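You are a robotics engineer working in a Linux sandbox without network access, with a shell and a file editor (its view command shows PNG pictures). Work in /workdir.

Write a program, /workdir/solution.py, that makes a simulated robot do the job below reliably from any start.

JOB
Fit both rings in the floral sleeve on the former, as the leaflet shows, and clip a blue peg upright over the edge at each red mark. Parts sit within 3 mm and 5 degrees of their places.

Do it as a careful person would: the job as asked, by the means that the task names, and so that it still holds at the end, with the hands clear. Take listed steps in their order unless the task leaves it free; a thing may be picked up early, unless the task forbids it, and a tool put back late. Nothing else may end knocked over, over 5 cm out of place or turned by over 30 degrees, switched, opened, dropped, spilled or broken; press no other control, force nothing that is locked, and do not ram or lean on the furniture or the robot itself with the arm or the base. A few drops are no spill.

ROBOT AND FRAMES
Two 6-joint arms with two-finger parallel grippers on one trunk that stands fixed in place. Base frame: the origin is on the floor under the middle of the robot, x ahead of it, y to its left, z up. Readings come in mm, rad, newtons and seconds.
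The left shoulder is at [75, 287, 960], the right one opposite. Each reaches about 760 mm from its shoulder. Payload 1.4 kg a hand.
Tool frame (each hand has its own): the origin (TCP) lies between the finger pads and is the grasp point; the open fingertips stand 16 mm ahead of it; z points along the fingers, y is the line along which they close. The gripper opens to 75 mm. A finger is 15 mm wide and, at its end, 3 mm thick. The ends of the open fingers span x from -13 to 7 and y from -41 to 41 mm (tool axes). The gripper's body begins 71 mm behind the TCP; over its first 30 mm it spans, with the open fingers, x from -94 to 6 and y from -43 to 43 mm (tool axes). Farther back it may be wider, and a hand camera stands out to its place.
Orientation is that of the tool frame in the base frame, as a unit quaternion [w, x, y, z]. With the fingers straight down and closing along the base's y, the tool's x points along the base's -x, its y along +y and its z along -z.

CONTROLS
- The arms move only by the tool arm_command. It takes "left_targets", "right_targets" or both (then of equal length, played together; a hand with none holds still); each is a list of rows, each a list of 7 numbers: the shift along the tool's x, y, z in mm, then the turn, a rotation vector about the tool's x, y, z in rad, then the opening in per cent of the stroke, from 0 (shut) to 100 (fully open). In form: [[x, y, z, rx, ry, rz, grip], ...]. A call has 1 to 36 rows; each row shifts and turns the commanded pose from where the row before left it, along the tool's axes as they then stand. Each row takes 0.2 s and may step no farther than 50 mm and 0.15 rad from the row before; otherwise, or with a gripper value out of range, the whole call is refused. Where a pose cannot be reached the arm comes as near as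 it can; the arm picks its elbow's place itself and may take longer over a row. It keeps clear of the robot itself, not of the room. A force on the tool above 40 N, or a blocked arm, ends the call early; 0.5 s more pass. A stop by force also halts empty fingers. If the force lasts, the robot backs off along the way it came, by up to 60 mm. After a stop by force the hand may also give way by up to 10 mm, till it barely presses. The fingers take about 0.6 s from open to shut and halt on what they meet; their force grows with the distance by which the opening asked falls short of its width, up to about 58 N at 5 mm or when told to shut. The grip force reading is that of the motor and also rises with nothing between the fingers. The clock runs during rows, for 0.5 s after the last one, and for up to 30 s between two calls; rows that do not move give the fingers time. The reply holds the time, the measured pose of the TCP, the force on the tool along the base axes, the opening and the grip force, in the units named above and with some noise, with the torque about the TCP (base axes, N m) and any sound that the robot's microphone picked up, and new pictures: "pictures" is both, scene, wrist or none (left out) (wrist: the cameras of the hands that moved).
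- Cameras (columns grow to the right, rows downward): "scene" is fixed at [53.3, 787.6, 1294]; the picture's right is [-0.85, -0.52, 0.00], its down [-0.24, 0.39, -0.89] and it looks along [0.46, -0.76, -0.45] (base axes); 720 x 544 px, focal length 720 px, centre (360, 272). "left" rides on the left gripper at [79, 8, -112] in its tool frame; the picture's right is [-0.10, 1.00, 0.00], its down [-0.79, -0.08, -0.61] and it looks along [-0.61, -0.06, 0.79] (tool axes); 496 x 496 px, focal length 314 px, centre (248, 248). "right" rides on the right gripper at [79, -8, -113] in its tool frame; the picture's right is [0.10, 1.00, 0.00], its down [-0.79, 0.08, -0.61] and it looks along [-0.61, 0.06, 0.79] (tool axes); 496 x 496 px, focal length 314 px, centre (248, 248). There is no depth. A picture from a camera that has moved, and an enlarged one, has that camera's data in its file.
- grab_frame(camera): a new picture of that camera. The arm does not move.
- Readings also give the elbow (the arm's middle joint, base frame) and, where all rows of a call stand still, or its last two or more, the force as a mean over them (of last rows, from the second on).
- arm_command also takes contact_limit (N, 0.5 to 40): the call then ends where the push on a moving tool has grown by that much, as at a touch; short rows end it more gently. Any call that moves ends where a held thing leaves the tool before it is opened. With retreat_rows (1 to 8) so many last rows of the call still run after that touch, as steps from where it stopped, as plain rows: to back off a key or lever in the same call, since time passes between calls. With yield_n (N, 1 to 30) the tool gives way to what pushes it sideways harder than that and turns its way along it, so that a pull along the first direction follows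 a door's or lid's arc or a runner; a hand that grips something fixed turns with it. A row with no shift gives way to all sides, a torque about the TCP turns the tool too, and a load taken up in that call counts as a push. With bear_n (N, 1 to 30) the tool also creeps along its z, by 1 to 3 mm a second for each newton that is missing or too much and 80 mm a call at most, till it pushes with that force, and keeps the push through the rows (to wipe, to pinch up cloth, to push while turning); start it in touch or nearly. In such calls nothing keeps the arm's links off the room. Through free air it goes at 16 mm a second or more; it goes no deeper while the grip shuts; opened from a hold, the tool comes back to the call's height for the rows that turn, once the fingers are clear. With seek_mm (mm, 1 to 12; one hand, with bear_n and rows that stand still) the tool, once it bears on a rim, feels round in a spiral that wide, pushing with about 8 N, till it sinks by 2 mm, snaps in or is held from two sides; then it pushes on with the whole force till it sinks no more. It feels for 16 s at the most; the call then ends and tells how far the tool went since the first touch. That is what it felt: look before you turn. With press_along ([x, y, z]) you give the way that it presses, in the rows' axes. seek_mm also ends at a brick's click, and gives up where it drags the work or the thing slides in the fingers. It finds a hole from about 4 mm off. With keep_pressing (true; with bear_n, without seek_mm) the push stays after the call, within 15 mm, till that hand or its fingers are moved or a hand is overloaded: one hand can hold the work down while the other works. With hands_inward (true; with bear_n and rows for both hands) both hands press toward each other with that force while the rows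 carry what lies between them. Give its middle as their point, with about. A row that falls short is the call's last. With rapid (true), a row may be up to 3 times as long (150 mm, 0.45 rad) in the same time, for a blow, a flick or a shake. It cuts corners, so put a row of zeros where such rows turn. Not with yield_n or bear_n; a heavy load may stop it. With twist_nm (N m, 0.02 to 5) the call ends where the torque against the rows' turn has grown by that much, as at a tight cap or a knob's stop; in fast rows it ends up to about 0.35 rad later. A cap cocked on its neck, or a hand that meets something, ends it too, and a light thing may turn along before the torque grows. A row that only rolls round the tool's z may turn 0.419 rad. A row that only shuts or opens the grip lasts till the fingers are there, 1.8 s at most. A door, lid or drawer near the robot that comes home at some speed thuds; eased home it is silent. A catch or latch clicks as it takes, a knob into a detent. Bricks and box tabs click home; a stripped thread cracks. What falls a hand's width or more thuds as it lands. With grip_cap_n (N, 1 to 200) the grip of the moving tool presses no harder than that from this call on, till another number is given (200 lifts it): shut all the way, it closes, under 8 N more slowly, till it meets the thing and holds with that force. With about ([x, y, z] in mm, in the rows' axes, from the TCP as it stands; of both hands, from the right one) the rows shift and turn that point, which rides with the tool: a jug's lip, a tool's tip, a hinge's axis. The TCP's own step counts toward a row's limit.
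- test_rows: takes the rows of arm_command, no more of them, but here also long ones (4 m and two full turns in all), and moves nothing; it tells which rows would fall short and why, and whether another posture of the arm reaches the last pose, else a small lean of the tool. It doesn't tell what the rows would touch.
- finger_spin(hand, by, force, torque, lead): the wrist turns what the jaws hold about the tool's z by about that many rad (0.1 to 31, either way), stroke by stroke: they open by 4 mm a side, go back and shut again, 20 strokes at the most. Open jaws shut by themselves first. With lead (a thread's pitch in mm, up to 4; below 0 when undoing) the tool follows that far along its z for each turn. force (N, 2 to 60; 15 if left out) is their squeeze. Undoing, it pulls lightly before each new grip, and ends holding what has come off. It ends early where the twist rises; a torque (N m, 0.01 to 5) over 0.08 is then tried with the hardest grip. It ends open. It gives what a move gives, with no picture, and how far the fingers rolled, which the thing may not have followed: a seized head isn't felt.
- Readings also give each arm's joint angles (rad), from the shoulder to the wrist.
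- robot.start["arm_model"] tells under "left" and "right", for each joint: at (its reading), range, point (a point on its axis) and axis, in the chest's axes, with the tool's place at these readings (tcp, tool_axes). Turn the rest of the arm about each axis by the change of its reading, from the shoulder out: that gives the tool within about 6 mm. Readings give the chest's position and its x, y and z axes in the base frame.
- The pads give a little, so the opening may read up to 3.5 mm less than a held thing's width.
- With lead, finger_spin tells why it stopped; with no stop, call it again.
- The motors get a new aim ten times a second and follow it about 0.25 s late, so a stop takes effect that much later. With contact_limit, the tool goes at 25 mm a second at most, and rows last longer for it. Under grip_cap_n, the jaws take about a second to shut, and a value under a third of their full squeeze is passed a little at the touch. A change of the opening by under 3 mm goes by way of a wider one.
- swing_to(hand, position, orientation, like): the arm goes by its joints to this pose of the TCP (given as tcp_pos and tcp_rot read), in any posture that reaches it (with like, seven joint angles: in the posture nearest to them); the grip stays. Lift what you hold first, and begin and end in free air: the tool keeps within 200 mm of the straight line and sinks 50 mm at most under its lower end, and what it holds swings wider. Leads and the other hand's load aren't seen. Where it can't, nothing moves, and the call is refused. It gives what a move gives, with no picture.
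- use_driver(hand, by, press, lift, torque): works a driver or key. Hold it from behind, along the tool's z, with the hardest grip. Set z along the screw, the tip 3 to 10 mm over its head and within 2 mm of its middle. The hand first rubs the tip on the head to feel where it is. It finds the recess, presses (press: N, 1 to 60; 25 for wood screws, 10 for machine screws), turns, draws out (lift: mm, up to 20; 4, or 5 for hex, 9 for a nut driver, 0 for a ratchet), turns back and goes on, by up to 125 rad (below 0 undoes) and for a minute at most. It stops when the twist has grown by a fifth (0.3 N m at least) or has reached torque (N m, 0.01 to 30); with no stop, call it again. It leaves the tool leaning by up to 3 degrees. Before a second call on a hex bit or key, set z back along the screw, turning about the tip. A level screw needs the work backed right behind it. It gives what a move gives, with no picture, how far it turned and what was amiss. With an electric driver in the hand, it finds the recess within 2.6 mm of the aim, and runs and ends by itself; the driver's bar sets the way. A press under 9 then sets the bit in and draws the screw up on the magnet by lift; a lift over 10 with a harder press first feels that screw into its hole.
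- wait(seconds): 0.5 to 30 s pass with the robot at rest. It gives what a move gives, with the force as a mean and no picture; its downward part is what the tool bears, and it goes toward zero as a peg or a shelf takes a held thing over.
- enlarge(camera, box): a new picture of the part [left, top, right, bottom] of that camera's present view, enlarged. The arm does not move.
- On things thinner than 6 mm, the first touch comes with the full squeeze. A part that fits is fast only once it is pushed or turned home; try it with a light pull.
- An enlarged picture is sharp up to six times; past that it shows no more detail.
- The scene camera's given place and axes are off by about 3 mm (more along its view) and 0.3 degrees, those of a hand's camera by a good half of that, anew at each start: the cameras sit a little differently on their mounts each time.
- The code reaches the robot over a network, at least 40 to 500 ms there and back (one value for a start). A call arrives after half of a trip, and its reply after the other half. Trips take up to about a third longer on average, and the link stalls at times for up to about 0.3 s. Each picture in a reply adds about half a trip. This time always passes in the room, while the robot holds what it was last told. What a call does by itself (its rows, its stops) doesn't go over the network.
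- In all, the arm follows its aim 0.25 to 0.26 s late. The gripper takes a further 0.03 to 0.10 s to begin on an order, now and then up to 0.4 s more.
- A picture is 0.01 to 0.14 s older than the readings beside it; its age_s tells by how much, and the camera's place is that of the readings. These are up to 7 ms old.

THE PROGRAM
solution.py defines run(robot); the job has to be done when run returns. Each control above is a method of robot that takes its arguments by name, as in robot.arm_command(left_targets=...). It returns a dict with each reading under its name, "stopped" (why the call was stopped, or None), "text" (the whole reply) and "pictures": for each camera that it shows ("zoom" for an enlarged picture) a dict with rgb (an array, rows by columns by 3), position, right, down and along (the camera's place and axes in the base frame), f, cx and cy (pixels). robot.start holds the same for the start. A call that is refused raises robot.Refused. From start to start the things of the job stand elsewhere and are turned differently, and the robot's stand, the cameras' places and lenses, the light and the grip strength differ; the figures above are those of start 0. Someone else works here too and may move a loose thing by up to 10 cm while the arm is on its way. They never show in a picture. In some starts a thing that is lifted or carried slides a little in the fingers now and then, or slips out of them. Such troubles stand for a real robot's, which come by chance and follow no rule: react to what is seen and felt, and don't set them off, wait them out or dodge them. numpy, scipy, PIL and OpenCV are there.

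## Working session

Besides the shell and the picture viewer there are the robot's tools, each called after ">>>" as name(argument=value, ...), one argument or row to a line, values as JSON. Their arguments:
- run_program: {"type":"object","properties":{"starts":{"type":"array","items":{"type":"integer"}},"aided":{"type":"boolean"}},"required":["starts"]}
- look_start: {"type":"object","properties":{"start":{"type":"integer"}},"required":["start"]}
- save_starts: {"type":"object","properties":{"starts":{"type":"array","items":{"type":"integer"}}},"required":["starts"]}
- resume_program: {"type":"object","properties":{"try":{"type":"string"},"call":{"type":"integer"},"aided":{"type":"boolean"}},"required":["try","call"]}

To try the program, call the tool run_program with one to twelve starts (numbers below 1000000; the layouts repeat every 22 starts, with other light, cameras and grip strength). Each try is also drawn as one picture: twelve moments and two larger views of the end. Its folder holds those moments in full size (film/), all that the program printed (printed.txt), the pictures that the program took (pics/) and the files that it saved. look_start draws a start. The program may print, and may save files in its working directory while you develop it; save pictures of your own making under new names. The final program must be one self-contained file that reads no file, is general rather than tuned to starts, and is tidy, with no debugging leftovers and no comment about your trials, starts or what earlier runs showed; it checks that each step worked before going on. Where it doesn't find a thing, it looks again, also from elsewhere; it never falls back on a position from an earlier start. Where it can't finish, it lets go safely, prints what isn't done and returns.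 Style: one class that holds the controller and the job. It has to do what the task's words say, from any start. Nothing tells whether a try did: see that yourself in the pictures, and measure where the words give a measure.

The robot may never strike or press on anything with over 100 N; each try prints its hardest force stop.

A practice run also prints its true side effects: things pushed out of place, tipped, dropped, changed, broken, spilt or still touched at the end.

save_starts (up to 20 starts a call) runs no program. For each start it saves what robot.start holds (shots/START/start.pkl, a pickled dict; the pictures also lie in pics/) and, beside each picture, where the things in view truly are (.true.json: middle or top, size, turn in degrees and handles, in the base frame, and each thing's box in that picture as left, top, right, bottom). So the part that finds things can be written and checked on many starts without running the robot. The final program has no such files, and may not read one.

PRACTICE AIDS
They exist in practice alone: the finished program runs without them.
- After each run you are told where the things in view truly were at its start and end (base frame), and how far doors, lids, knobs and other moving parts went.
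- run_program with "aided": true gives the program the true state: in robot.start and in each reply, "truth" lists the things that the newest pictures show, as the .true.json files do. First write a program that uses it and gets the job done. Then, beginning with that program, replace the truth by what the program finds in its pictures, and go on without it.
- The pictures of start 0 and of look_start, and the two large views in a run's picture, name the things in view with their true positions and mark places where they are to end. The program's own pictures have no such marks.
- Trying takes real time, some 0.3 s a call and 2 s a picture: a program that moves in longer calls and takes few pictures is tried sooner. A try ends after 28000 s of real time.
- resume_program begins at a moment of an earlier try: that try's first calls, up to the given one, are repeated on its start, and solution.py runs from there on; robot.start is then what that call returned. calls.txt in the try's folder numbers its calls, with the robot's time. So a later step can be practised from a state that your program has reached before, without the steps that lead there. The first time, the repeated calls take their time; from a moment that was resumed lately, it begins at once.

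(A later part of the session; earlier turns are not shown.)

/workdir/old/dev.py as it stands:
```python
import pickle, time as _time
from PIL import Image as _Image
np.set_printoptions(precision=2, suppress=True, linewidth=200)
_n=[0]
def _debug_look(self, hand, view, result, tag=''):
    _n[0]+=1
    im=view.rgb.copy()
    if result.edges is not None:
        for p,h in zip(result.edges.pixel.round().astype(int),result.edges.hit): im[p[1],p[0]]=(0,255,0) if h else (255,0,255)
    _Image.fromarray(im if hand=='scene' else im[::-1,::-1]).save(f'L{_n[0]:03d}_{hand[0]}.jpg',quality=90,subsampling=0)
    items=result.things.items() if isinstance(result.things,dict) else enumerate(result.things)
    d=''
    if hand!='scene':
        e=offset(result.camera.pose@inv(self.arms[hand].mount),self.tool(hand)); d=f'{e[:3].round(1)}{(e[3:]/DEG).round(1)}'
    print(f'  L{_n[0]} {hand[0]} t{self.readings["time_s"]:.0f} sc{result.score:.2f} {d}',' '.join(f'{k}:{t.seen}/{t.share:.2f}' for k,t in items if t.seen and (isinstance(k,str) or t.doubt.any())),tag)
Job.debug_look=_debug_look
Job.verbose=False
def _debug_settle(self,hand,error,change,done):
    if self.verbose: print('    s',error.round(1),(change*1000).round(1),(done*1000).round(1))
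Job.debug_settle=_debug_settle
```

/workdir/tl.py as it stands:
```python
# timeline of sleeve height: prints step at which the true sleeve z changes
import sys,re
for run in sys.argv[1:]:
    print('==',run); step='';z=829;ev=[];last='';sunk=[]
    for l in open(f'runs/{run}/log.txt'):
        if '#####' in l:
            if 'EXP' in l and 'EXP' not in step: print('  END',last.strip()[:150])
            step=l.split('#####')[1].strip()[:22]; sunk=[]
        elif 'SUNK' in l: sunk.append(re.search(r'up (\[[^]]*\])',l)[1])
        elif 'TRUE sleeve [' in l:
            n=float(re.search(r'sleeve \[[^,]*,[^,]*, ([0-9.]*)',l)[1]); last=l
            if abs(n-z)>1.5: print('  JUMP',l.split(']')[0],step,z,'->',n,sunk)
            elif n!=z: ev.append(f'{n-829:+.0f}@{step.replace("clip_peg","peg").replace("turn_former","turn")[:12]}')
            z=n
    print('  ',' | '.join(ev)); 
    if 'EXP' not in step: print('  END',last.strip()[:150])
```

```bash
cd /workdir; cat core.py
```

```text
from kit import *

HANDS = ('left', 'right')
STROKE = 75.0
STILL = [0.0] * 6
FRICTION = np.array([3.4, 17, 8, 9.5, 5, 5.3]) * 1e-3    # how far each joint trails its command, rad
SOFT_STEP = np.array([2, 1.5, 6, 9, 2.5, 2]) * 1e-3      # a joint trails less in steps smaller than this, rad
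PLAY = np.array([4, 1, 1, 1, 2, 2]) * 1e-3               # half the play between motor and link, rad
LOST = np.array([2.6, 0, 0, 0, 0, 0]) * 1e-3             # how much of that a link is first taken to lag by, rad
RUN_UP = 0.016                                           # a turn in which the shoulder is sure to break loose, rad
BOARD_HEIGHT = 750.0                                     # a first guess at a table top; the pictures correct it
NAMES = {'plain': 'plain ring', 'sleeve': 'sleeve', 'spoked': 'spoked ring', 'post': 'post'}


class Trouble(Exception):
    """A step did not work."""


def other(hand):
    return HANDS[hand == 'left']


def found(item, share=0.7, count=25):
    return item.seen >= count and item.share >= share


class Job:
    def __init__(self, robot):
        self.robot = robot
        self.readings = dict(robot.start)
        self.board = np.eye(4)
        self.world = {}
        self.racked, self.clipped, self.fitted = set(range(9)), {}, set()
        self.turning = 0                       # a turn of the former that has not been measured yet
        self.rested = True                     # whether the readings are those of arms that have come to rest
        self.arms = {}
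        for hand in HANDS:
            chain = calibrate_chain(make_chain(robot.start, hand))
            self.arms[hand] = Rec(chain=chain, q=chain.at, aim=chain.at, commanded=chain.tool, sag=np.zeros(6),
                                  play=np.zeros(6), travel=np.zeros(6), overshoot=1.0, grip=100.0,
                                  sightings=[], bodies={}, held=None, load=None, lens=make_view(robot.start['pictures'][hand]))
        self.note(robot.start)
        for arm in self.arms.values():
            arm.mount = inv(forward(arm.chain, arm.q)[0]) @ arm.lens.pose

    # ------------------------------------------------------------ readings and their errors

    def note(self, reply):
        """Takes in a reply; the joint readings are sharpened with the tool's finer position."""
        self.readings.update(reply)
        for hand, arm in self.arms.items():
            q = np.array(self.readings[hand + '_joint angles'])[JOINTS]
            w, x, y, z = self.readings[hand + '_tcp_rot']
            read = pose(self.readings[hand + '_tcp_pos'], Rotation.from_quat([x, y, z, w]).as_matrix())
            tool, jacobian = forward(arm.chain, q)
            weight = 1 / spread(0.12, 0.05)
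            a = jacobian * weight[:, None]
            q = q + np.linalg.solve(a.T @ a + np.eye(6) / 0.5e-3 ** 2, a.T @ (offset(read, tool) * weight))
            change = q - arm.q
            arm.play = np.clip(arm.play + change / PLAY, -1, 1)
            arm.travel = arm.travel + np.where(np.abs(change) > 0.8e-3, np.abs(change), 0)
            arm.q = q
        return reply

    def width(self, hand):
        return self.readings[hand + '_grip_width']

    def posture(self, hand, q, play=None):
        """The tool's pose as read (board frame), and the terms in which the reading's error is modelled."""
        arm = self.arms[hand]
        play = arm.play if play is None else play
        tool, jacobian = forward(arm.chain, q - LOST * play)
        base = carry(tool[:3, 3] - arm.chain.points[0])
        own = np.kron(np.eye(2), tool[:3, :3])
        load = (carry(tool[:3, :3] @ [-44, 0, -120]) @ jacobian)[2] / 500
        terms = np.c_[jacobian * 2.5 * DEG, base * spread(15, 2), own * spread(3, 1), jacobian * load * DEG,
                      jacobian * (q - arm.chain.at) * 0.7 * DEG, jacobian * (PLAY - LOST) * play]
        to_board = np.kron(np.eye(2), self.board[:3, :3].T)
        return Rec(q=q, pose=inv(self.board) @ tool, terms=to_board @ terms, jacobian=to_board @ jacobian,
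                   travel=arm.travel + np.abs(q - arm.q))

    @staticmethod
    def stacked(postures):
        return Rec(**{key: np.array([vars(p)[key] for p in postures]) for key in ('q', 'terms', 'jacobian', 'travel')})

    @staticmethod
    def kinship(a, b):
        """Covariance of the reading errors between two stacks of postures."""
        near = np.exp(-0.5 * ((a.q[:, None] - b.q) ** 2).sum(2) / 0.6 ** 2)
        recent = np.exp(-np.abs(a.travel[:, None] - b.travel) / 0.02) * (0.3 * PLAY) ** 2
        out = (a.jacobian[:, None] * recent[:, :, None]) @ b.jacobian.transpose(0, 2, 1)
        out = (out + near[:, :, None, None] * doubt(1.5, 0.3)).transpose(0, 2, 1, 3).reshape(6 * len(a.q), -1)
        return out + a.terms.reshape(len(out), -1) @ b.terms.reshape(6 * len(b.q), -1).T

    def learn(self, hand, tool, point, unsure, beyond=np.zeros(6)):
        """Adds a sighting of where the tool truly is; its covariance and a further step are given about that point.

        Earlier sightings from nearby that it plainly contradicts are dropped.
        """
        arm = self.arms[hand]
        here = self.posture(hand, arm.q)
        lever = carry(tool[:3, 3] - point)
        here.error, here.doubt = offset(tool, here.pose) + lever @ beyond, lever @ unsure @ lever.T + doubt(0.1, 0.03)
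        surprise = here.error - offset(self.tool(hand), here.pose)
        if surprise @ np.linalg.solve(self.tool_doubt(hand, tool[:3, 3]) + here.doubt, surprise) > 60:
            self.debug('SURPRISE', hand, surprise[:3], surprise[3:] / DEG)
            arm.sightings = [s for s in arm.sightings if np.linalg.norm(s.q - arm.q) > 0.4]
        if len(arm.sightings) >= 40:
            qs = np.array([s.q for s in arm.sightings] + [arm.q])
            gaps = np.linalg.norm(qs[:, None] - qs, axis=2) + np.tril(np.full((len(qs),) * 2, 99.0))
            del arm.sightings[gaps.min(1)[:-4].argmin()]
        arm.sightings.append(here)
        arm.stack = self.stacked(arm.sightings)
        arm.precision = np.linalg.inv(self.kinship(arm.stack, arm.stack) + block_diag(*[s.doubt for s in arm.sightings]))
        arm.weights = arm.precision @ np.concatenate([s.error for s in arm.sightings])

    def truly(self, hand, here):
        arm = self.arms[hand]
        return nudge(here.pose, self.kinship(self.stacked([here]), arm.stack) @ arm.weights) if arm.sightings else here.pose

    def tool(self, hand):
        """The tool's true pose in the board's frame."""
        return self.truly(hand, self.posture(hand, self.arms[hand].q))

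    def tool_doubt(self, hand, point):
        """The covariance of the tool's pose, about that point."""
        arm = self.arms[hand]
        here = self.posture(hand, arm.q)
        unsure = self.kinship(self.stacked([here]), self.stacked([here]))
        if arm.sightings:
            link = self.kinship(self.stacked([here]), arm.stack)
            unsure = unsure - link @ arm.precision @ link.T
        lever = carry(point - self.truly(hand, here)[:3, 3])
        return lever @ unsure @ lever.T

    def solve(self, hand, goal, rounds=2):
        """Joint readings at which the tool truly stands at the goal, with the reach and joint room to spare."""
        chain = self.arms[hand].chain
        read = goal
        for _ in range(rounds):
            here = self.posture(hand, inverse(chain, self.board @ read)[0], np.zeros(6))
            read = goal @ inv(self.truly(hand, here)) @ here.pose
        return inverse(chain, self.board @ read)

    # ------------------------------------------------------------ planning

    def shoulder(self, hand):
        return apply(inv(self.board), self.arms[hand].chain.points[0])

    def reach(self, hand, *goals):
        """The reach that the arm has to spare at the hardest of the goals; a near joint limit counts too."""
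        return min(min(spare, 200 * room) for _, spare, room in (self.solve(hand, goal, 1) for goal in goals))

    def best_tilt(self, hand, goals, low, high):
        """The tilt (from low to high degrees) that suits the goals which a function of it gives, with its cost."""
        options = []
        for tilt in np.arange(low, high + 0.1, 2.0):
            spare = self.reach(hand, *goals(tilt * DEG))
            cost = tilt + 2 * max(tilt - 62, 0) + 2 * max(26 - spare, 0) + 1000 * (spare < 6)
            options.append(Rec(tilt=tilt * DEG, cost=cost))
            if spare > 26:
                break
        return min(options, key=lambda option: option.cost)

    def lifted(self, hand, goal, height):
        """The goal raised by that height; drawn in and turned to point away from the shoulder if the arm needs it."""
        back = unit((self.shoulder(hand) - goal[:3, 3]) * [1, 1, 0])
        swing = np.clip(wrap(bearing(-back) + np.pi / 2 - bearing(goal[:3, 1])), *np.array([-0.4, 0.4]) * height * DEG)
        options = []
        for ease in np.linspace(0, 1, 9):
            option = pose(goal[:3, 3] + height * (Z + ease * back), turn(Z * ease * swing) @ goal[:3, :3])
            options.append((self.reach(hand, option), option))
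            if options[-1][0] > 18:
                break
        return max(options, key=lambda option: option[0])[1]

    def leaned(self, hand, goal, pivot, spare=20.0):
        """The goal, with the fingers tipped up about the pivot till the arm has that reach to spare.

        An arm that is nearly stretched out sways for seconds after a move.
        """
        options = []
        for extra in np.arange(0, 20, 1.0) * DEG:
            option = about(pivot, -goal[:3, 1] * extra) @ goal
            options.append((self.reach(hand, option), option))
            if options[-1][0] > spare:
                break
        return max(options, key=lambda option: option[0])[1]

    def clearance(self, hand, tool, width, *touched):
        """How near the hand and its load come there to the table and to what they are not meant to touch."""
        arm, width = self.arms[hand], round(width)
        if width not in arm.bodies:
            arm.bodies[width] = thing(hand_body(width, arm.mount), np.eye(4))
        riding = [moved(item, tool @ item.pose) for item in (arm.bodies[width], arm.load) if item]
        return min([apply(a.pose, a.cloud)[:, 2].min() + 12 for a in riding]
                   + [gap(a, b) for a in riding for name, b in self.world.items() if name not in touched])

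    def vantage(self, hand, target, aside=0.0, distance=330.0, dip=40 * DEG):
        """A pose from which the hand's camera sees the target below its fingers, as near to that as the arm allows."""
        for ease, stretch in product(np.linspace(0, 1, 11), (80, -100)):
            heading, slope = bearing(target - self.shoulder(hand)) + aside * (1 - ease / 2), dip * (1 - ease / 2)
            axes = tool_axes(heading, 70 * DEG - slope)
            eye = target + (distance + stretch * ease) * (np.sin(slope) * Z - np.cos(slope) * spoke(heading))
            goal = pose(eye - axes @ self.arms[hand].mount[:3, 3], axes)
            if self.reach(hand, goal) > 20:
                return goal
        raise Trouble('there is no place to look from')

    # ------------------------------------------------------------ moving

    def send(self, hand, rows):
        arm = self.arms[hand]
        for first in range(0, len(rows), 36):
            reply = self.note(self.robot.arm_command(**{hand + '_targets': rows[first:first + 36]}))
            self.rested = False
            self.debug_send(hand, len(rows))
            if reply['stopped']:
                self.debug('STOP', reply['text'])
                arm.commanded, arm.aim = forward(arm.chain, arm.q)[0], arm.q
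                self.swing(hand, arm.q)
                raise Trouble(f'the {hand} arm was stopped: {reply["stopped"]}')

    def play(self, hand, aims, shut=False, pause=0, opening=None):
        """Commands these joint angles in turn, with a row or more for each.

        In the same call the fingers may shut first, and open so wide after a pause of so many rows.
        """
        arm = self.arms[hand]
        aims, rows = list(aims), []
        if shut:
            arm.grip = 0
            rows.append(STILL + [0])
        while aims:
            step = inv(arm.commanded) @ forward(arm.chain, aims[0])[0]
            shift, spin = step[:3, 3].round(1), rotvec(step[:3, :3]).round(3)    # the robot rounds finer rows
            if np.linalg.norm(shift) > 49 or np.linalg.norm(spin) > 0.148:
                aims.insert(0, (arm.aim + aims[0]) / 2)
            else:
                rows.append([*shift.tolist(), *spin.tolist(), arm.grip])
                arm.commanded, arm.aim = arm.commanded @ pose(shift, turn(spin)), aims.pop(0)
        rows += [STILL + [arm.grip]] * pause
        if opening is not None:
            rows.append(STILL + [100 * opening / STROKE])
        self.send(hand, rows)
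        arm.grip = rows[-1][-1]

    def swing(self, hand, q):
        """Goes to these joint angles by swing_to, which also fixes what the arm is commanded to."""
        arm = self.arms[hand]
        goal = forward(arm.chain, q)[0]
        x, y, z, w = Rotation.from_matrix(goal[:3, :3]).as_quat()
        self.note(self.robot.swing_to(hand=hand, position=goal[:3, 3].tolist(), orientation=[w, x, y, z],
                                      like=np.insert(q, 2, 0.0).tolist()))
        arm.commanded, arm.aim, self.rested = goal, q, False

    def follow(self, hand, way_points, pace, **fingers):
        """Runs through joint way points, leading each joint by its friction; pace is mm a row."""
        arm = self.arms[hand]
        self.debug_go(hand, way_points)
        last, steps = arm.q, []
        for q in way_points:
            count = int(np.linalg.norm((forward(arm.chain, q)[1] @ (q - last))[:3]) / pace * 0.9) + 1
            steps += list(np.linspace(last, q, count + 1)[1:])
            last = q
        lead = arm.sag + FRICTION * np.tanh(np.diff([arm.q] + steps, axis=0) / SOFT_STEP)
        self.play(hand, np.clip(steps + lead, *arm.chain.limits.T), **fingers)

    def straight(self, hand, last, *goals):
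        """Joint way points along straight lines from a pose through the goals."""
        way_points = []
        for goal in goals:
            step = offset(goal, last)
            count = int(max(np.linalg.norm(step[:3]) / 42, np.linalg.norm(step[3:]) / 0.125)) + 1
            way_points += [self.solve(hand, nudge(last, step * (k + 1) / count))[0] for k in range(count)]
            last = goal
        return way_points

    def go(self, hand, *goals, pace=42.0, **fingers):
        """Moves along straight lines through the goals."""
        self.follow(hand, self.straight(hand, self.tool(hand), *goals), pace, **fingers)

    def travel(self, hand, goal):
        """Goes up, across and down to the goal, so high that the hand and its load clear everything."""
        start, width = self.tool(hand), self.arms[hand].grip * STROKE / 100
        for height in np.arange(min(start[2, 3], goal[2, 3]), 460, 20):
            up, down = (self.lifted(hand, end, max(height - end[2, 3], 0)) for end in (start, goal))
            step = offset(down, up)
            count = int(np.linalg.norm(step[:3]) / 30 + np.linalg.norm(step[3:]) / 0.3) + 2
            across = np.linspace(self.solve(hand, up)[0], self.solve(hand, down)[0], count)
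            if all(self.clearance(hand, self.truly(hand, self.posture(hand, q)), width) > 15 for q in across):
                way_points = self.straight(hand, start, up) + list(across[1:]) + self.straight(hand, down, goal)
                return self.follow(hand, way_points, 45.0)
        raise Trouble('there is no free way')

    def rise(self, hand, height, pace=12.0, **fingers):
        """Moves straight up or down with the three joints that work in the arm's upright plane."""
        arm = self.arms[hand]
        tool = self.tool(hand)
        goal = raised(tool, height)
        if height > 0:
            goal = self.leaned(hand, goal, apply(goal, CORNER), min(self.reach(hand, tool) - 1, 12))
        steps = np.linspace(0, offset(goal, tool), int(abs(height) / pace) + 2)
        qs = np.array([self.solve(hand, nudge(tool, step))[0] for step in steps])
        self.follow(hand, arm.q + (qs[1:] - qs[0]) * [0, 1, 1, 1, 0, 0], pace, **fingers)

    def hover(self, hand, goal, height):
        """The pose at that height over the goal from which the tool sinks onto it with its shoulder running."""
        above = raised(goal, height)
        outward = unit((goal[:3, 3] - self.shoulder(hand)) * [1, 1, 0])
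        low, high, farther = (self.solve(hand, place, 1)[0][1] for place in (goal, above, pose(outward) @ above))
        return pose(outward * np.clip((low + RUN_UP - high) / (farther - high), -3, 3)) @ above

    def sink(self, hand, goal, point):
        """Lowers a point of the tool from its hover to its goal in one move, and returns how far off it ends.

        A joint that sticks spoils the height, so the shoulder is always made to run too.
        """
        arm = self.arms[hand]
        q, play = arm.q - [0, RUN_UP, 0, 0, 0, 0], np.r_[arm.play[0], -1, 1, -1, arm.play[4:]]
        aim, weight = raised(goal, arm.overshoot), 1 / spread([1, 1, 0.1], 1)
        for _ in range(3):
            here = self.posture(hand, q, play)
            tool = self.truly(hand, here)
            rates = (carry(tool[:3, :3] @ point) @ here.jacobian)[:, 2:4] * weight[:, None]
            q[2:4] += np.linalg.lstsq(rates, offset(aim @ pose(point), tool @ pose(point)) * weight, rcond=None)[0]
        arm.sag[1:4] = 0
        self.follow(hand, [q], pace=4.5, pause=2)
        self.debug_sunk(hand, goal, point)
        error = apply(self.tool(hand), point) - apply(goal, point)
        arm.overshoot = np.clip(arm.overshoot - 0.35 * np.clip(error[2], -3, 3), -3, 4)
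        return error

    def settle(self, hand, goal, within, point=(0, 0, 0), axes=np.eye(3), tries=5):
        """Brings a point of the tool to its goal by small moves; within is a spread along the axes.

        The shoulder's lift is the roughest joint, so it is left still where the others can do the work.
        Returns whether the point has come near its goal.
        """
        arm = self.arms[hand]
        scale, sag = np.kron(np.eye(2), axes.T) / within[:, None], arm.sag

        def error_after(change):
            tool = self.truly(hand, self.posture(hand, arm.q + change, np.clip(arm.play + change / PLAY, -1, 1)))
            return scale @ offset(goal @ pose(point), tool @ pose(point))

        for attempt in range(tries + 1):
            change = np.zeros(6)
            error = error_after(change)
            if np.abs(error).max() < 1 or attempt == tries:
                self.debug_settled(hand, attempt, error * within)
                near = np.abs(error).max() < 1.5
                arm.sag = arm.sag if near else sag
                return near
            rates = scale @ carry(self.tool(hand)[:3, :3] @ point) @ self.posture(hand, arm.q).jacobian
            options = []
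            for lift in (0, 1):
                a = rates * [1, lift, 1, 1, 1, 1]
                gain = np.linalg.solve(a.T @ a + np.eye(6) / 0.1 ** 2, a.T)
                options.append((((error - a @ gain @ error) ** 2).sum() + 0.3 * ((a[:, 1] * 3e-3) ** 2).sum(), gain))
            gain = min(options, key=lambda option: option[0])[1]
            for _ in range(6):
                change = change + 0.8 * gain @ error_after(change)
            aim = arm.q + change
            self.follow(hand, [aim], pace=8.0)
            arm.sag = np.clip(arm.sag + 0.3 * np.clip(aim - arm.q, -0.01, 0.01), -0.03, 0.03)
            self.debug_settle(hand, error, change, change + arm.q - aim)

    def set_grip(self, hand, width):
        arm = self.arms[hand]
        arm.grip = 100 * width / STROKE
        self.send(hand, [STILL + [arm.grip]])

    # ------------------------------------------------------------ looking

    def snap(self, hand, point=None, size=None):
        """A new picture of that hand's camera; with a point, enlarged to show that size around it."""
        if not self.rested:
            self.note(self.robot.wait(seconds=0.5))
            self.rested = True
        if point is None:
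            return make_view(self.note(self.robot.grab_frame(camera=hand))['pictures'][hand])
        arm = self.arms[hand]
        camera = self.tool(hand) @ arm.mount
        half = np.clip(arm.lens.f * size / 2 / apply(inv(camera), point)[2], arm.lens.size.min() / 12, arm.lens.size.min() / 2)
        middle = np.clip(project(arm.lens, camera, point), half, arm.lens.size - half)
        box = [int(n) for n in np.r_[middle - half, middle + half]]
        return make_view(self.note(self.robot.enlarge(camera=hand, box=box))['pictures']['zoom'])

    def camera(self, hand):
        """That hand's camera as expected, with what rides in front of it."""
        arm = self.arms[hand]
        place = self.tool(hand) @ arm.mount
        screens = [thing(hand_solids(self.width(hand)), np.eye(4))] + [arm.load] * (arm.held is not None)
        return Rec(pose=place, doubt=self.tool_doubt(hand, place[:3, 3]) + doubt(0.5, 0.15),
                   screens=[reframed(s, inv(arm.mount)) for s in screens])

    def carried(self, hand):
        """What that hand holds, in the board's frame."""
        return reframed(self.arms[hand].load, self.tool(hand))

    def match(self, hand, view, camera, things):
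        """Fits the named things to a picture; the other things only hide."""
        screens = [item for name, item in self.world.items() if name not in things]
        screens.append(thing(hand_solids(self.width(other(hand)) + 2), self.tool(other(hand))))
        if self.arms[other(hand)].held is not None and 'load' not in things:
            screens.append(self.carried(other(hand)))
        result = fit(view, camera, list(things.values()), screens)
        result.things = dict(zip(things, result.things))
        return result

    def look(self, hand, point=None, size=None, view=None):
        """Takes a picture and learns from it where the hands, the things and what is held truly are."""
        arm = self.arms[hand]
        view, expected, result = view or self.snap(hand, point, size), self.camera(hand), None
        for stray, slack in ((1, 1), (9, 50)):
            camera = moved(expected, expected.pose, expected.doubt * stray)
            things = {name: moved(item, item.pose, item.doubt + item.slack * slack) for name, item in self.world.items()}
            trial = self.match(hand, view, camera, things)
            self.debug_look(hand, view, trial)
            if result is None or trial.score > result.score + 0.08:
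                result, prior = trial, camera
                self.debug_wide(stray > 1)
            if result.score > 0.6:
                break
        result.view, result.good = view, result.score > 0.42
        if result.good:
            self.learn(hand, result.camera.pose @ inv(arm.mount), result.camera.pose[:3, 3], *evidence(prior, result.camera))
        for name, item in result.things.items():
            if result.good and found(item, 0.55):
                self.world[name] = item
            else:
                self.world[name].seen, self.world[name].share = item.seen, item.share * result.good
        result.camera.doubt = np.zeros((6, 6))
        result.camera.screens = result.camera.screens[:1]
        for holder in HANDS:
            if self.arms[holder].held is not None and (result.good or holder == hand):
                self.track(holder, hand, result)
        return result

    def track(self, holder, hand, result):
        """Finds what a hand holds in a picture, and shares out the news between the hand's pose and its hold."""
        arm = self.arms[holder]
        load = self.carried(holder)
        place, stray = self.tool(hand) @ arm.mount, 0
        if holder != hand:
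            place, stray = result.camera.pose, self.tool_doubt(holder, load.pose[:3, 3]) + doubt(0.2, 0.1)
        # A thing's size in the picture tells little of how far off it is.
        sight = np.r_[load.pose[:3, 3] - place[:3, 3], 0, 0, 0] * 0.4 / load.radius
        camera, seen = moved(result.camera, place, np.outer(sight, sight)), None
        slid = reframed(moved(arm.load, arm.load.pose, arm.load.slide), self.tool(holder)).doubt
        for slack in (load.slack, load.slack + slid):
            expected = moved(load, load.pose, load.doubt + slack + stray)
            trial = self.match(hand, result.view, camera, {'load': expected})
            if seen is None or trial.score > best.score + 0.08 and trial.things['load'].share > 0.75:
                self.debug_slid(seen is not None)
                best, seen, prior = trial, trial.things['load'], expected
            if seen.share > 0.7:
                break
        self.debug_look(hand, result.view, best, load)
        if found(seen, 0.55, 15):
            if holder != hand:
                hold, (unsure, beyond) = prior.doubt - stray, evidence(prior, seen)
                self.learn(holder, seen.pose @ inv(arm.load.pose), seen.pose[:3, 3], unsure + hold, beyond)
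                gain = hold @ np.linalg.inv(prior.doubt)
                seen.doubt = hold - gain @ (prior.doubt - seen.doubt) @ gain.T
            arm.load = reframed(seen, inv(self.tool(holder)))
        arm.load.seen, arm.load.share = seen.seen, seen.share

    def calibrate_camera(self, hand, view):
        """Finds where the camera sits on its mount from the open fingers in its picture."""
        arm = self.arms[hand]
        camera = Rec(pose=arm.mount, doubt=doubt(2.5, 0), screens=[])
        result = fit(view, camera, [thing(finger_contours(self.width(hand)), np.eye(4))])
        self.debug('mount', hand, result.camera.pose[:3, 3], arm.mount[:3, 3], result.score)
        if found(result.things[0]):
            arm.mount = result.camera.pose
        return found(result.things[0])
```

```bash
cd /workdir; python3 tl.py 035_start{0,1,2,3,4,8,9,11}; for s in 0 1 2 3 4 8 9 11; do echo == $s; grep -h "METHOD" runs/035_start$s/log.txt; grep -c "RELEASED" runs/035_start$s/log.txt; grep -h "HEARD\|TROUBLE" runs/035_start$s/log.txt | cut -c1-150| head -8; done; grep -h -A3 "RELEASE$" runs/035_start0/log.txt | cut -c1-200 | head -12;  grep -h -A3 "RELEASE$" runs/035_start1/log.txt | cut -c1-200 | head -12
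```

```text
== 035_start0
  END [480 t688] TRUE sleeve [634.0, 42.0, 832.0] ring [635.  40. 889.] 0:+1.5 1:+3.5 2:+0.5 3:+4.5 4:+2.5 5:+2.5 6:+1.5 7:+2.5 8:+1.5
  JUMP [598 t837 EXP 6 833.0 -> 835.0 ['[ 0.4 -0.   1.9]', '[-1.1  0.  -0.4]']
   +1@peg right 7 | +0@peg right 7 | +1@peg right 7 | +0@peg right 7 | +1@turn left 0  | +2@peg right 1 | +3@peg right 3 | +4@EXP 3
== 035_start1
  END [414 t509] TRUE sleeve [685.0, -58.0, 832.0] ring [686. -59. 889.] 0:+1.5 1:+3.5 2:+3.5 3:+2.5 4:+4.5 5:+1.5 6:+2.5 7:+2.5 8:+3.5
   +1@turn left 0  | +2@turn right 1 | +3@peg right 2 | +4@EXP 4 | +5@EXP 14 | +4@EXP 14 | +5@EXP 14
== 035_start2
  END [435 t569] TRUE sleeve [635.0, -8.0, 832.0] ring [635. -10. 889.] 0:+1.5 1:+1.5 2:+3.5 3:+3.5 4:+3.5 5:+1.5 6:+2.5 7:+0.5 8:+0.5
  JUMP [623 t785 EXP 13 834.0 -> 836.0 ['[-1.3  1.5 -0.1]']
   +1@turn left 0  | +0@peg left 8 | +1@peg left 8 | +2@peg right 0 | +3@peg right 1 | +4@EXP 4 | +5@EXP 12
== 035_start3
  JUMP [308 t371 clip_peg right 0 830.0 -> 838.0 ['[-1.1  0.2 -0.3]']
   +1@fit_spoked_r | +0@fit_spoked_r | +1@peg right 8 | +10@peg right 1 | +11@peg right 2
  END [415 t516] TRUE sleeve [534.0, -107.0, 840.0] ring [ 537. -110.  890.] 0:+14.5 1:+2.5 2:+1.5 3:+0.5 4:+19.5 5:+10.5 6:+7.5 7:+5.5 8:+5.5
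== 035_start4
  END [498 t760] TRUE sleeve [635.0, -58.0, 831.0] ring [635. -59. 888.] 0:+2.5 1:+1.5 2:+2.5 3:+2.5 4:+2.5 5:+1.5 6:+3.5 7:+2.5 8:+2.5
   +1@peg right 8 | +2@peg right 1 | +3@EXP 1 | +4@EXP 7 | +5@EXP 14
== 035_start8
  END [484 t691] TRUE sleeve [685.0, -58.0, 832.0] ring [686. -59. 889.] 0:+3.5 1:+2.5 2:+2.5 3:+2.5 4:+2.5 5:+3.5 6:+1.5 7:+2.5 8:+0.5
   +1@peg right 7 | +2@turn right 1 | +3@peg right 2 | +4@EXP 3 | +5@EXP 10
== 035_start9
  JUMP [319 t492 clip_peg right 0 830.0 -> 834.0 ['[0.1 0.2 0.9]']
  JUMP [370 t570 clip_peg right 1 835.0 -> 852.0 ['[ 1.4 -0.5  1.3]', '[ 0.9 -1.  -1.4]']
  JUMP [390 t596 clip_peg right 1 853.0 -> 850.0 ['[ 1.4 -0.5  1.3]', '[ 0.9 -1.  -1.4]']
   +1@peg right 8 | +6@turn right 1 | +24@peg right 1 | +20@peg right 1 | +19@peg right 1 | +18@peg right 1 | +17@peg right 1 | +16@peg right 1 | +15@peg right 1 | +14@peg right 1 | +13@turn left 1  | +12@turn left 1 
  END [474 t735] TRUE sleeve [581.0, -109.0, 841.0] ring [ 583. -109.  888.] 0:+7.5 1:+5.5 2:+3.5 3:+1.5 4:+15.5 5:+15.5 6:+15.5 7:+15.5 8:+8.5
== 035_start11
  END [541 t640] TRUE sleeve [685.0, 42.0, 833.0] ring [686.  40. 889.] 0:+1.5 1:+2.5 2:+1.5 3:+2.5 4:+4.5 5:+4.5 6:+3.5 7:+2.5 8:+0.5
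  JUMP [699 t804 EXP 10 835.0 -> 845.0 ['[-0.7  0.8 -1. ]']
   +1@turn left 0  | +0@peg left 8 | +1@peg left 8 | +2@peg left 8 | +1@peg left 8 | +2@peg left 8 | +3@peg right 1 | +4@turn left 1  | +3@turn left 1  | +4@peg left 2 | +5@EXP 2 | +6@EXP 9
== 0
[0 t0] METHOD (7.4, 10.5, 13.6)
18
[163 t207] HEARD thud fetch_peg lift_peg rise follow play
[199 t264] HEARD thud fetch_peg lift_peg rise follow play
[221 t301] HEARD thud fetch_peg lift_peg rise follow play
[255 t352] HEARD thud fetch_peg lift_peg rise follow play
[322 t448] HEARD thud fetch_peg lift_peg rise follow play
[350 t490] HEARD thud fetch_peg lift_peg rise follow play
[387 t544] HEARD thud fetch_peg slide_peg go follow play
[435 t618] HEARD thud fetch_peg lift_peg rise follow play
== 1
[0 t0] METHOD (7.4, 8.4, 9.4, 10.4, 11.4, 12.4)
25
[144 t148] HEARD thud fetch_peg lift_peg rise follow play
[180 t200] HEARD thud fetch_peg lift_peg rise follow play
[202 t229] HEARD thud fetch_peg lift_peg rise follow play
[237 t272] HEARD thud fetch_peg lift_peg rise follow play
[272 t323] HEARD thud fetch_peg lift_peg rise follow play
[293 t350] HEARD thud fetch_peg lift_peg rise follow play
[326 t392] HEARD thud fetch_peg lift_peg rise follow play
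[366 t448] HEARD thud fetch_peg slide_peg go follow play
== 2
[0 t0] METHOD (7.4, 8.4, 9.4, 10.4, 11.4, 12.4)
23
[160 t180] HEARD thud fetch_peg lift_peg rise follow play
[200 t235] HEARD thud fetch_peg lift_peg rise follow play
[223 t270] HEARD thud fetch_peg lift_peg rise follow play
[255 t315] HEARD thud fetch_peg lift_peg rise follow play
[295 t370] HEARD thud fetch_peg lift_peg rise follow play
[315 t403] HEARD thud fetch_peg lift_peg rise follow play
[354 t454] HEARD thud fetch_peg lift_peg rise follow play
[395 t512] HEARD thud fetch_peg lift_peg rise follow play
== 3
[0 t0] METHOD (7.4, 8.4, 9.4, 10.4, 11.4, 12.4)
10
[158 t160] HEARD thud fetch_peg lift_peg rise follow play
[192 t211] HEARD thud fetch_peg lift_peg rise follow play
[213 t239] HEARD thud fetch_peg lift_peg rise follow play
[243 t280] HEARD thud fetch_peg lift_peg rise follow play
[275 t328] HEARD thud fetch_peg lift_peg rise follow play
[295 t355] HEARD thud fetch_peg lift_peg rise follow play
[326 t393] TROUBLE the sleeve has left its seat
[334 t404] HEARD thud fetch_peg lift_peg rise follow play
== 4
[0 t0] METHOD (7.4, 10.5, 13.6)
26
[115 t148] TROUBLE the sleeve is not in its place
[213 t286] HEARD thud fetch_peg lift_peg rise follow play
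[249 t351] HEARD thud fetch_peg lift_peg rise follow play
[270 t387] HEARD thud fetch_peg lift_peg rise follow play
[304 t442] HEARD thud fetch_peg lift_peg rise follow play
[340 t505] HEARD thud fetch_peg lift_peg rise follow play
[382 t566] HEARD thud fetch_peg lift_peg rise follow play
[419 t625] HEARD thud fetch_peg lift_peg rise follow play
== 8
[0 t0] METHOD (7.4, 10.5, 13.6)
26
[151 t188] HEARD thud fetch_peg lift_peg rise follow play
[189 t251] HEARD thud fetch_peg lift_peg rise follow play
[209 t282] HEARD thud fetch_peg lift_peg rise follow play
[249 t339] HEARD thud fetch_peg lift_peg rise follow play
[267 t366] TROUBLE a peg does not get down over the edge
[327 t447] HEARD thud fetch_peg lift_peg rise follow play
[351 t482] HEARD thud fetch_peg lift_peg rise follow play
[384 t531] HEARD thud fetch_peg slide_peg go follow play
== 9
[0 t0] METHOD (7.4, 8.4, 9.4, 10.4, 11.4, 12.4)
13
[152 t210] HEARD thud fetch_peg lift_peg rise follow play
[187 t275] HEARD thud fetch_peg lift_peg rise follow play
[211 t314] HEARD thud fetch_peg lift_peg rise follow play
[243 t367] HEARD thud fetch_peg lift_peg rise follow play
[284 t436] HEARD thud fetch_peg lift_peg rise follow play
[307 t473] HEARD thud fetch_peg lift_peg rise follow play
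[356 t549] HEARD thud fetch_peg lift_peg rise follow play
[374 t575] TROUBLE a peg did not stay on the edge
== 11
[0 t0] METHOD (7.4, 8.4, 9.4, 10.4, 11.4, 12.4)
23
[150 t151] HEARD thud fetch_peg lift_peg rise follow play
[185 t198] HEARD thud fetch_peg lift_peg rise follow play
[215 t236] HEARD thud fetch_peg lift_peg rise follow play
[251 t279] HEARD thud fetch_peg slide_peg go follow play
[296 t339] HEARD thud fetch_peg lift_peg rise follow play
[326 t371] TROUBLE a peg does not get down over the edge
[378 t423] HEARD thud fetch_peg slide_peg go follow play
[421 t482] HEARD thud fetch_peg slide_peg go follow play
[179 t231] RELEASE
[180 t231] TRUE sleeve [634.0, 39.0, 829.0] ring [633.  39. 888.] 4:-1.5
[180 t233] RELEASED
[183 t236]   L58l sc0.75 [-0.1  0.3  0.1][-0.  0.  0.] board:151/1.00 former:232/0.91 sleeve:275/0.92 spoked:292/0.87 8:67/0.91
--
[209 t280] RELEASE
[210 t280] TRUE sleeve [635.0, 40.0, 829.0] ring [635.  41. 888.] 4:-0.5 5:-0.5
[210 t282] RELEASED
[213 t285]   L68r sc0.71 [ 0.  -0.1  0.3][ 0. -0. -0.] board:181/0.93 former:330/0.88 sleeve:294/0.89 spoked:365/0.87 8:49/0.90 0:47/0.89
--
[235 t323] RELEASE
[236 t324] RELEASED
[156 t164] RELEASE
[157 t166] RELEASED
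[160 t168]   L46l sc0.71 [-0.1  0.2 -0. ][0.  0.  0.1] board:179/1.00 former:282/0.85 sleeve:293/0.89 spoked:340/0.85 8:61/0.89
[161 t168]   L47r sc0.68 [-0.2  0.6  0.7][ 0.1 -0.2  0.2] board:12/1.00 former:55/0.85 sleeve:62/0.81 spoked:128/0.93 8:70/0.83
--
[191 t215] RELEASE
[192 t217] RELEASED
[195 t219]   L56l sc0.72 [-0.2  0.2  0.3][0. 0. 0.] board:165/1.00 former:274/0.88 sleeve:241/0.94 spoked:306/0.85 8:75/0.84 7:57/0.96
[196 t219]   L57r sc0.72 [0.3 0.1 0.5][ 0.1 -0.   0.1] board:5/1.00 former:21/0.76 sleeve:65/0.91 spoked:133/0.94 8:55/0.96 7:70/0.84
--
[217 t246] RELEASE
[218 t246] TRUE sleeve [686.0, -59.0, 829.0] ring [686. -59. 888.] 4:+1.5 5:-1.5 6:-0.5
```

```bash
cd /workdir; cat kit.py; cat dev.py
```

```text
from arm import *
from itertools import product

# ---------------------------------------------------------------- the kit
# The board's frame lies on its top face, in the middle of the former's nest. Lengths are in mm.

RING = 71.5                      # radius of both rings, to the middle of the wire
SLEEVE, SLEEVE_HEIGHT = 75.0, 110.0
LEDGE, STEP_TOP, POST_TOP = 22.0, 30.0, 135.2
RIM = LEDGE + SLEEVE_HEIGHT
HUB, HUB_TOP = 20.0, 12.5
MARKS = (20 + 40 * np.arange(9)) * DEG
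PLAIN_REST, SLEEVE_REST, SPOKED_REST = np.array([[-105, 345, 15.5], [0, 190, 0], [-5, -240, 15.5]])
PEG_SLOTS = [np.array([-175.2, -136.0 - 31 * k, 57.0]) for k in range(9)]
PEG_JAW, PEG_HANDLE = 40.0, 33.0               # from the pivot to either end
PEG_ON_RAIL, PEG_CLIPPED, PEG_OPEN = np.array([9.7, 11, 14.7]) * DEG    # angles between its halves
PEG_RISE = 25.0                                # from the clipped edge up to the pivot
PEG_CREEP = 0.15                               # how far a peg rides up while one more is fitted
RAIL_END = -400.0                              # the last place for a peg along the rail
POST_WIDTH = 17.5
SEAT = 130.4                                   # height of the spoked ring's wire in the notches
HOME = {'plain': LEDGE + 1.5, 'sleeve': LEDGE, 'spoked': SEAT}    # heights at which the parts lie on the former
CORNER = np.array([6.5, 0, 16.0])              # the lowest point of leaning fingers, in the tool's frame


def board_solids():
    solids = [block([-55, 0, -6], [320, 860, 12], pitch=10), block([-177.3, -260, 16], [4.2, 300, 32], pitch=8)]
    solids += [block([94, 0, 3], [10, 39.6, 6], pose(yaw=k * np.pi / 2)) for k in range(4)]
    for side in (-1, 1):
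        solids += [block([x, y + 35 * side, 6.8], [159.6, 7.8, 13.6], pitch=6) for x, y, _ in (PLAIN_REST, SPOKED_REST)]
        solids.append(block([-177.8, -260 + 154 * side, 20], [19.6, 7.6, 40], pitch=3))
    return solids


def former_solids():
    solids = [drum(0, LEDGE - 1.2, 87.9), drum(LEDGE, STEP_TOP, 69, 66.2)]
    for k in range(3):
        place = pose(yaw=k * 120 * DEG)
        solids.append(block([42, 0, 76.5], [9.4, POST_WIDTH, 93], place))
        for side in (-1, 1):
            horn = [(0, 123), (0, 128), (7.1, POST_TOP), (8.75, POST_TOP), (8.75, 123)]
            solids.append(hull(apply(place, [[x, side * y, z] for y, z in horn for x in (37.3, 46.7)]), pitch=3))
    return solids


def ring_solids(spoked):
    """A ring about the middle of its wire; the spoked one has a hub and red marks."""
    angles = np.arange(0, 360, 2.5) * DEG
    if not spoked:
        return [wire(RING * spoke(angles), spoke(angles + np.pi / 2))]
    angles = angles[np.abs(wrap(angles - MARKS[0], 40 * DEG)) > 5.5 * DEG]
    solids = [wire(RING * spoke(angles), spoke(angles + np.pi / 2)), drum(-1.5, HUB_TOP, HUB, pitch=3)]
    for side in (-1, 1):
        solids.append(paint(RING * spoke(MARKS + side * 4.3 * DEG), side * spoke(MARKS + np.pi / 2)))
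    radii = np.arange(23, 69, 3.0)[:, None]
    solids += [wire(radii * way, 0 * radii + way) for way in spoke(np.arange(3) * 120 * DEG)]
    return solids


def sleeve_solids():
    """The sleeve about the middle of its lower edge."""
    return [drum(0, SLEEVE_HEIGHT, SLEEVE - 0.2, hollow=True, pitch=3)]


def peg_solids(gape):
    """A peg about its pivot: z up along the line between its halves, x across them."""
    half = [(0.2, 5 - PEG_JAW), (3.1, 0.4 - PEG_JAW), (4.7, 0.4 - PEG_JAW), (6, 3 - PEG_JAW), (6, PEG_HANDLE),
            (4.2, PEG_HANDLE), (0.2, 0)]
    corners = np.array([[x, y, z] for x, z in half for y in (-4.5, 4.5)]) @ turn(Y * -gape / 2).T
    return [hull(corners * [side, 1, 1], BLUE, 4.0, creases=False, least=3) for side in (-1, 1)]


def racked_peg(slot):
    return pose(PEG_SLOTS[slot], turn(Y * PEG_ON_RAIL / 2))


def hand_body(width, mount):
    """The fingers, the gripper, the wrist and the camera on its stalk as solids, in the tool's frame."""
    stalk = np.array([[-44, 0, -123], apply(mount, -12.5 * Z)])[:, None] + list(product((0,), (-6, 6), (-6, 6)))
    solids = [block((-44, 0, -79), (100, 86, 44), pitch=10), block((-44, 0, -170), (76, 76, 140), pitch=15),
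              block(-12.5 * Z, (25, 25, 25), mount, pitch=8), hull(stalk.reshape(-1, 3), pitch=15)]
    tip = list(product((6.5, -10), (0, 4), (16,)))
    neck = list(product((6.5, -31), (0, 8), (-10,)))
    root = list(product((12, -66), (0, 22), (-58,))) + list(product((6,), (0, 22), (-71,)))
    for side in (-1, 1):
        for part in (tip + neck, neck + root):
            solids.append(hull((np.array(part) + Y * width / 2) * [1, side, 1], pitch=10))
    return solids


def hand_solids(width):
    """What a hand hides from a camera, in the tool's frame."""
    solids = [block([-42, 0, -82], [106, 130, 62], drawn=False), block([-44, 0, -200], [70, 70, 180], drawn=False)]
    tip = [(4.5, -1, 16.5), (-9, -1, 16.5), (4.5, 5.5, 16.5), (-9, 5.5, 16.5)]
    neck = [(6.5, -1, -10), (-31, -1, -10), (6.5, 8.5, -10), (-31, 8.5, -10)]
    root = [(13, -1, -58), (-66, -1, -58), (13, 23, -58), (-66, 23, -58)]
    for side in (-1, 1):
        for part in (tip + neck, neck + root):
            solids.append(hull([[x, side * (width / 2 + y), z] for x, y, z in part], drawn=False))
    return solids


def finger_contours(width):
    """The fingers' outline as their own camera sees it, in the tool's frame."""
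    pieces = [((-9.8, 0.6, 13.4), (-22.8, 0.85, -1.6), -Y), ((-22.8, 0.85, -1.6), (-45, 1.65, -31.8), -Y),
              ((3.2, 5.1, 13.4), (5.2, 7.1, -7.6), Y), ((6.2, 7.7, -13.6), (10.2, 17, -46.6), Y),
              ((3.2, -0.2, 14.9), (-8.8, 0.4, 14.9), Z - Y)]
    return [contour((a + Y * width / 2) * mirror, (b + Y * width / 2) * mirror, out * mirror, DARK)
            for a, b, out in pieces for mirror in ([1, 1, 1], [1, -1, 1])]


def pinch(point, heading, tilt):
    """The tool's pose with the fingers' lowest corner at the point."""
    return pose(point, tool_axes(heading, tilt)) @ pose(-CORNER)


def rim_pinch(radius, height, depth, heading, tilt):
    """A pinch across a round edge, that deep, with the edge's middle to the left of the fingers."""
    ahead = depth * (1 / np.tan(max(84 * DEG - tilt, 0.2)) - 1 / np.tan(max(tilt, 0.5))) / 2
    point = radius * spoke(heading - np.pi / 2) + ahead * spoke(heading) + Z * (height - depth)
    return pinch(point, heading, tilt)


def peg_pinch(heading, tilt):
    """A pinch on a peg's handles, so high that the fingers pass over the next peg on the rail."""
    ahead = np.interp(tilt / DEG, (40, 66), (0, 4.5))
    return pinch(Z * np.clip(34.5 - 26.5 / np.tan(tilt), 19, 23) + ahead * spoke(heading), heading, tilt)


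def post_pinch(angle, tilt):
    """A pinch on the sides of the post at that bearing, with the fingers clear of the spoked ring."""
    radius = 31 + 13 * np.cos(tilt)
    return pinch(radius * spoke(angle) + Z * (RIM - min(14, (68 - radius) / np.tan(tilt) - 5.5)), angle + np.pi, tilt)
import pickle, base64, zlib, time as _time, traceback
from PIL import Image as _Image
np.set_printoptions(precision=2, suppress=True, linewidth=220)
_n=[0]; SAVE=False
_log=open('log.txt','w',buffering=1)
def _debug(self,*a):
    print(f'[{self.robot.count} t{self.readings.get("time_s",0):.0f}]',*[round(float(x),2) if isinstance(x,(float,np.floating)) else x for x in a],file=_log)
Job.debug=_debug
_last=[None,None]
def _debug_look(self, hand, view, result, load=None):
    if load is None or _last[0] is not view:
        _n[0]+=1; _last[0]=view; _last[1]=view.rgb.copy()
    im=_last[1]
    if result.edges is not None:
        for p,h in zip(result.edges.pixel.round().astype(int).clip(0,np.array(im.shape[1::-1])-1),result.edges.hit): im[p[1],p[0]]=((0,255,0) if load is None else (255,255,0)) if h else (255,0,255)
    _Image.fromarray(im[::-1,::-1]).save(f'L{_n[0]:03d}_{hand[0]}.jpg',quality=90,subsampling=0)
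    items=result.things.items() if isinstance(result.things,dict) else zip(self.world,result.things)
    e=offset(result.camera.pose@inv(self.arms[hand].mount),self.tool(hand)) if load is None else offset(result.things['load'].pose,load.pose)
    self.debug(f'  L{_n[0]}{hand[0]} sc{result.score:.2f} {e[:3].round(1)}{(e[3:]/DEG).round(1)}',' '.join(f'{k}:{t.seen}/{t.share:.2f}' for k,t in items if t.seen and (isinstance(k,str) or t.doubt.any())))
Job.debug_look=_debug_look
Job.verbose=False
def _debug_settle(self,hand,error,change,done):
    if self.verbose: self.debug('    s',error.round(1),(change*1000).round(1),(done*1000).round(1),'sag',(self.arms[hand].sag*1000).round(0))
Job.debug_settle=_debug_settle
Job.debug_settled=lambda self,hand,n,e: self.debug('   settled',n,e[:3].round(1),(e[3:]/DEG).round(1))
def skeleton(j,hand,q):
    ch=j.arms[hand].chain; m=np.eye(4); pts=[]
    for p,ax,an in zip(ch.points,ch.axes,q-ch.at):
        pts.append(apply(m,p)); m=m@about(p,ax*an)
    T=j.truly(hand,j.posture(hand,q)); pts=apply(inv(j.board),pts)
    wrist=apply(T,ch.wrist)
    sp=[(p,45) for p in np.linspace(pts[2],pts[3],8)]+[(p,50) for p in np.linspace(pts[3],wrist,3)]+[(p,45) for p in np.linspace(wrist,apply(T,[-44,0,-110]),4)]
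    sp+=[(apply(T,c),r) for c,r in (((-44,0,-86),62),((-22,0,-40),45),((0,0,0),24),((86,0,-122),22))]
    return np.array([np.r_[p,r] for p,r in sp])
def arm_gap(j,hand,q):
    a,b=skeleton(j,hand,q),skeleton(j,other(hand),j.arms[other(hand)].q)
    return (np.linalg.norm(a[:,None,:3]-b[:,:3],axis=2)-a[:,3:]-b[:,3]).min()
Job.checks=False
def _debug_go(self,hand,qs):
    if not self.checks or len(qs)<2: return
    ch=self.arms[hand].chain
    p=np.array([inverse(ch,forward(ch,q)[0])[1:] for q in qs]).min(0)
    who=' '.join(f.name for f in traceback.extract_stack()[-5:-2])
    if p[0]<3 or p[1]<0.02: self.debug('UNREACH',hand,p.round(2),who)
    if self.world and self.arms[hand].sightings:
        c=[self.clearance(hand,self.truly(hand,self.posture(hand,q)),max(self.width(hand),self.arms[hand].grip*0.75)) for q in qs]
        if min(c)<10: self.debug('NEAR',hand,np.round(c).astype(int).tolist(),who)
        g=min(arm_gap(self,hand,q) for q in qs)
        if g<45: self.debug('ARMS',hand,round(g),who)
Job.debug_go=_debug_go
_sends=open('sends.txt','w',buffering=1)
def _debug_send(self,hand,n):
    a=self.arms[hand]; print(self.robot.count,int(hand=='right'),n,self.readings['time_s'],*a.aim.round(5),*a.q.round(5),*self.readings[hand+'_contact_force'],*self.readings[hand+'_ft_torque'],file=_sends)
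Job.debug_send=_debug_send
class Counted:
    def __init__(s,robot,count=0): s._r=robot; s.count=count; s.start=robot.start; s.Refused=robot.Refused; s.truth={}
    def __getattr__(s,n):
        f=getattr(s._r,n)
        def g(*a,**k):
            s.count+=1
            return f(*a,**k)
        return g
def save(j,tag):
    d=dict(vars(j)); r=d.pop('robot'); d['readings']={k:v for k,v in d['readings'].items() if k not in('pictures','truth')}
    for a in j.arms.values(): a.lens=Rec(f=a.lens.f,centre=a.lens.centre,size=a.lens.size); a.bodies={}
    open(f'state_{r.count}_{tag}.pkl','wb').write(pickle.dumps((r.count,d))); j.debug('=== saved',tag)
def restore(robot,blob):
    count,d=pickle.loads(zlib.decompress(base64.b64decode(blob)))
    j=Job.__new__(Job); vars(j).update(d); j.robot=Counted(robot,count)
    return j
def begin(robot):
    return restore(robot,STATE) if STATE else Job(Counted(robot))
Job.debug_slid=lambda self,yes: yes and self.debug('SLID')
def _debug_step(self,step):
    if SAVE and self.world and hasattr(self.robot,'_r'): save(self,f'before_{step[0].__name__}')
    self.debug('#####',step[0].__name__,*step[1:])
Job.debug_step=_debug_step
Job.debug_wide=lambda self,yes: yes and self.debug('WIDE')
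def _truth(j,t):
    t=t.get('things',[]) if isinstance(t,dict) else t
    d={x['name']:x for x in t}
    if 'spoked ring' not in d or d['spoked ring']['centre'][2]<880: return
    c=np.array(d['spoked ring']['centre']); yaw=d['spoked ring']['yaw']
    f=yaw_of(j.world['spoked'].pose) if 'spoked' in j.world else 0
    pegs=sorted((int(round((wrap(bearing(np.array(x['centre'])-c)-f)/DEG-20)/40))%9,x['centre'][2]-905.5) for x in t if x['name']=='blue peg' and x['centre'][2]>880)
    line=f"TRUE sleeve {d.get('floral sleeve',{}).get('centre')} ring {c} "+' '.join(f'{k}:{z:+.1f}' for k,z in pegs)
    if line!=_tl[0]: j.debug(line)
    _tl[0]=line
    if 'floral sleeve' in d: _tl[1]=d['floral sleeve']['centre'][2]
_tl=['',829]
_note=Job.note
def _note2(self,reply):
    if 'heard' in reply: self.debug('HEARD',reply['heard'],' '.join(f.name for f in traceback.extract_stack()[-7:-2]))
    if reply.get('truth') and self.world: _truth(self,reply['truth'])
    return _note(self,reply)
Job.note=_note2

def _debug_sunk(self,hand,goal,point):
    a=self.arms[hand]; T=self.tool(hand); e=offset(T@pose(point),goal@pose(point)); ax=tool_axes(bearing(goal[:3,1])-np.pi/2,0)
    self.debug('SUNK',hand,'ahead,side,up',np.array([-ax[:,0]@e[:3],ax[:,1]@e[:3],e[2]]).round(1),(ax.T@e[3:]/DEG).round(1),'spare',round(inverse(a.chain,forward(a.chain,a.q)[0])[1]),'trail',((a.aim-a.q)*1e3).round())
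Job.debug_sunk=_debug_sunk
```

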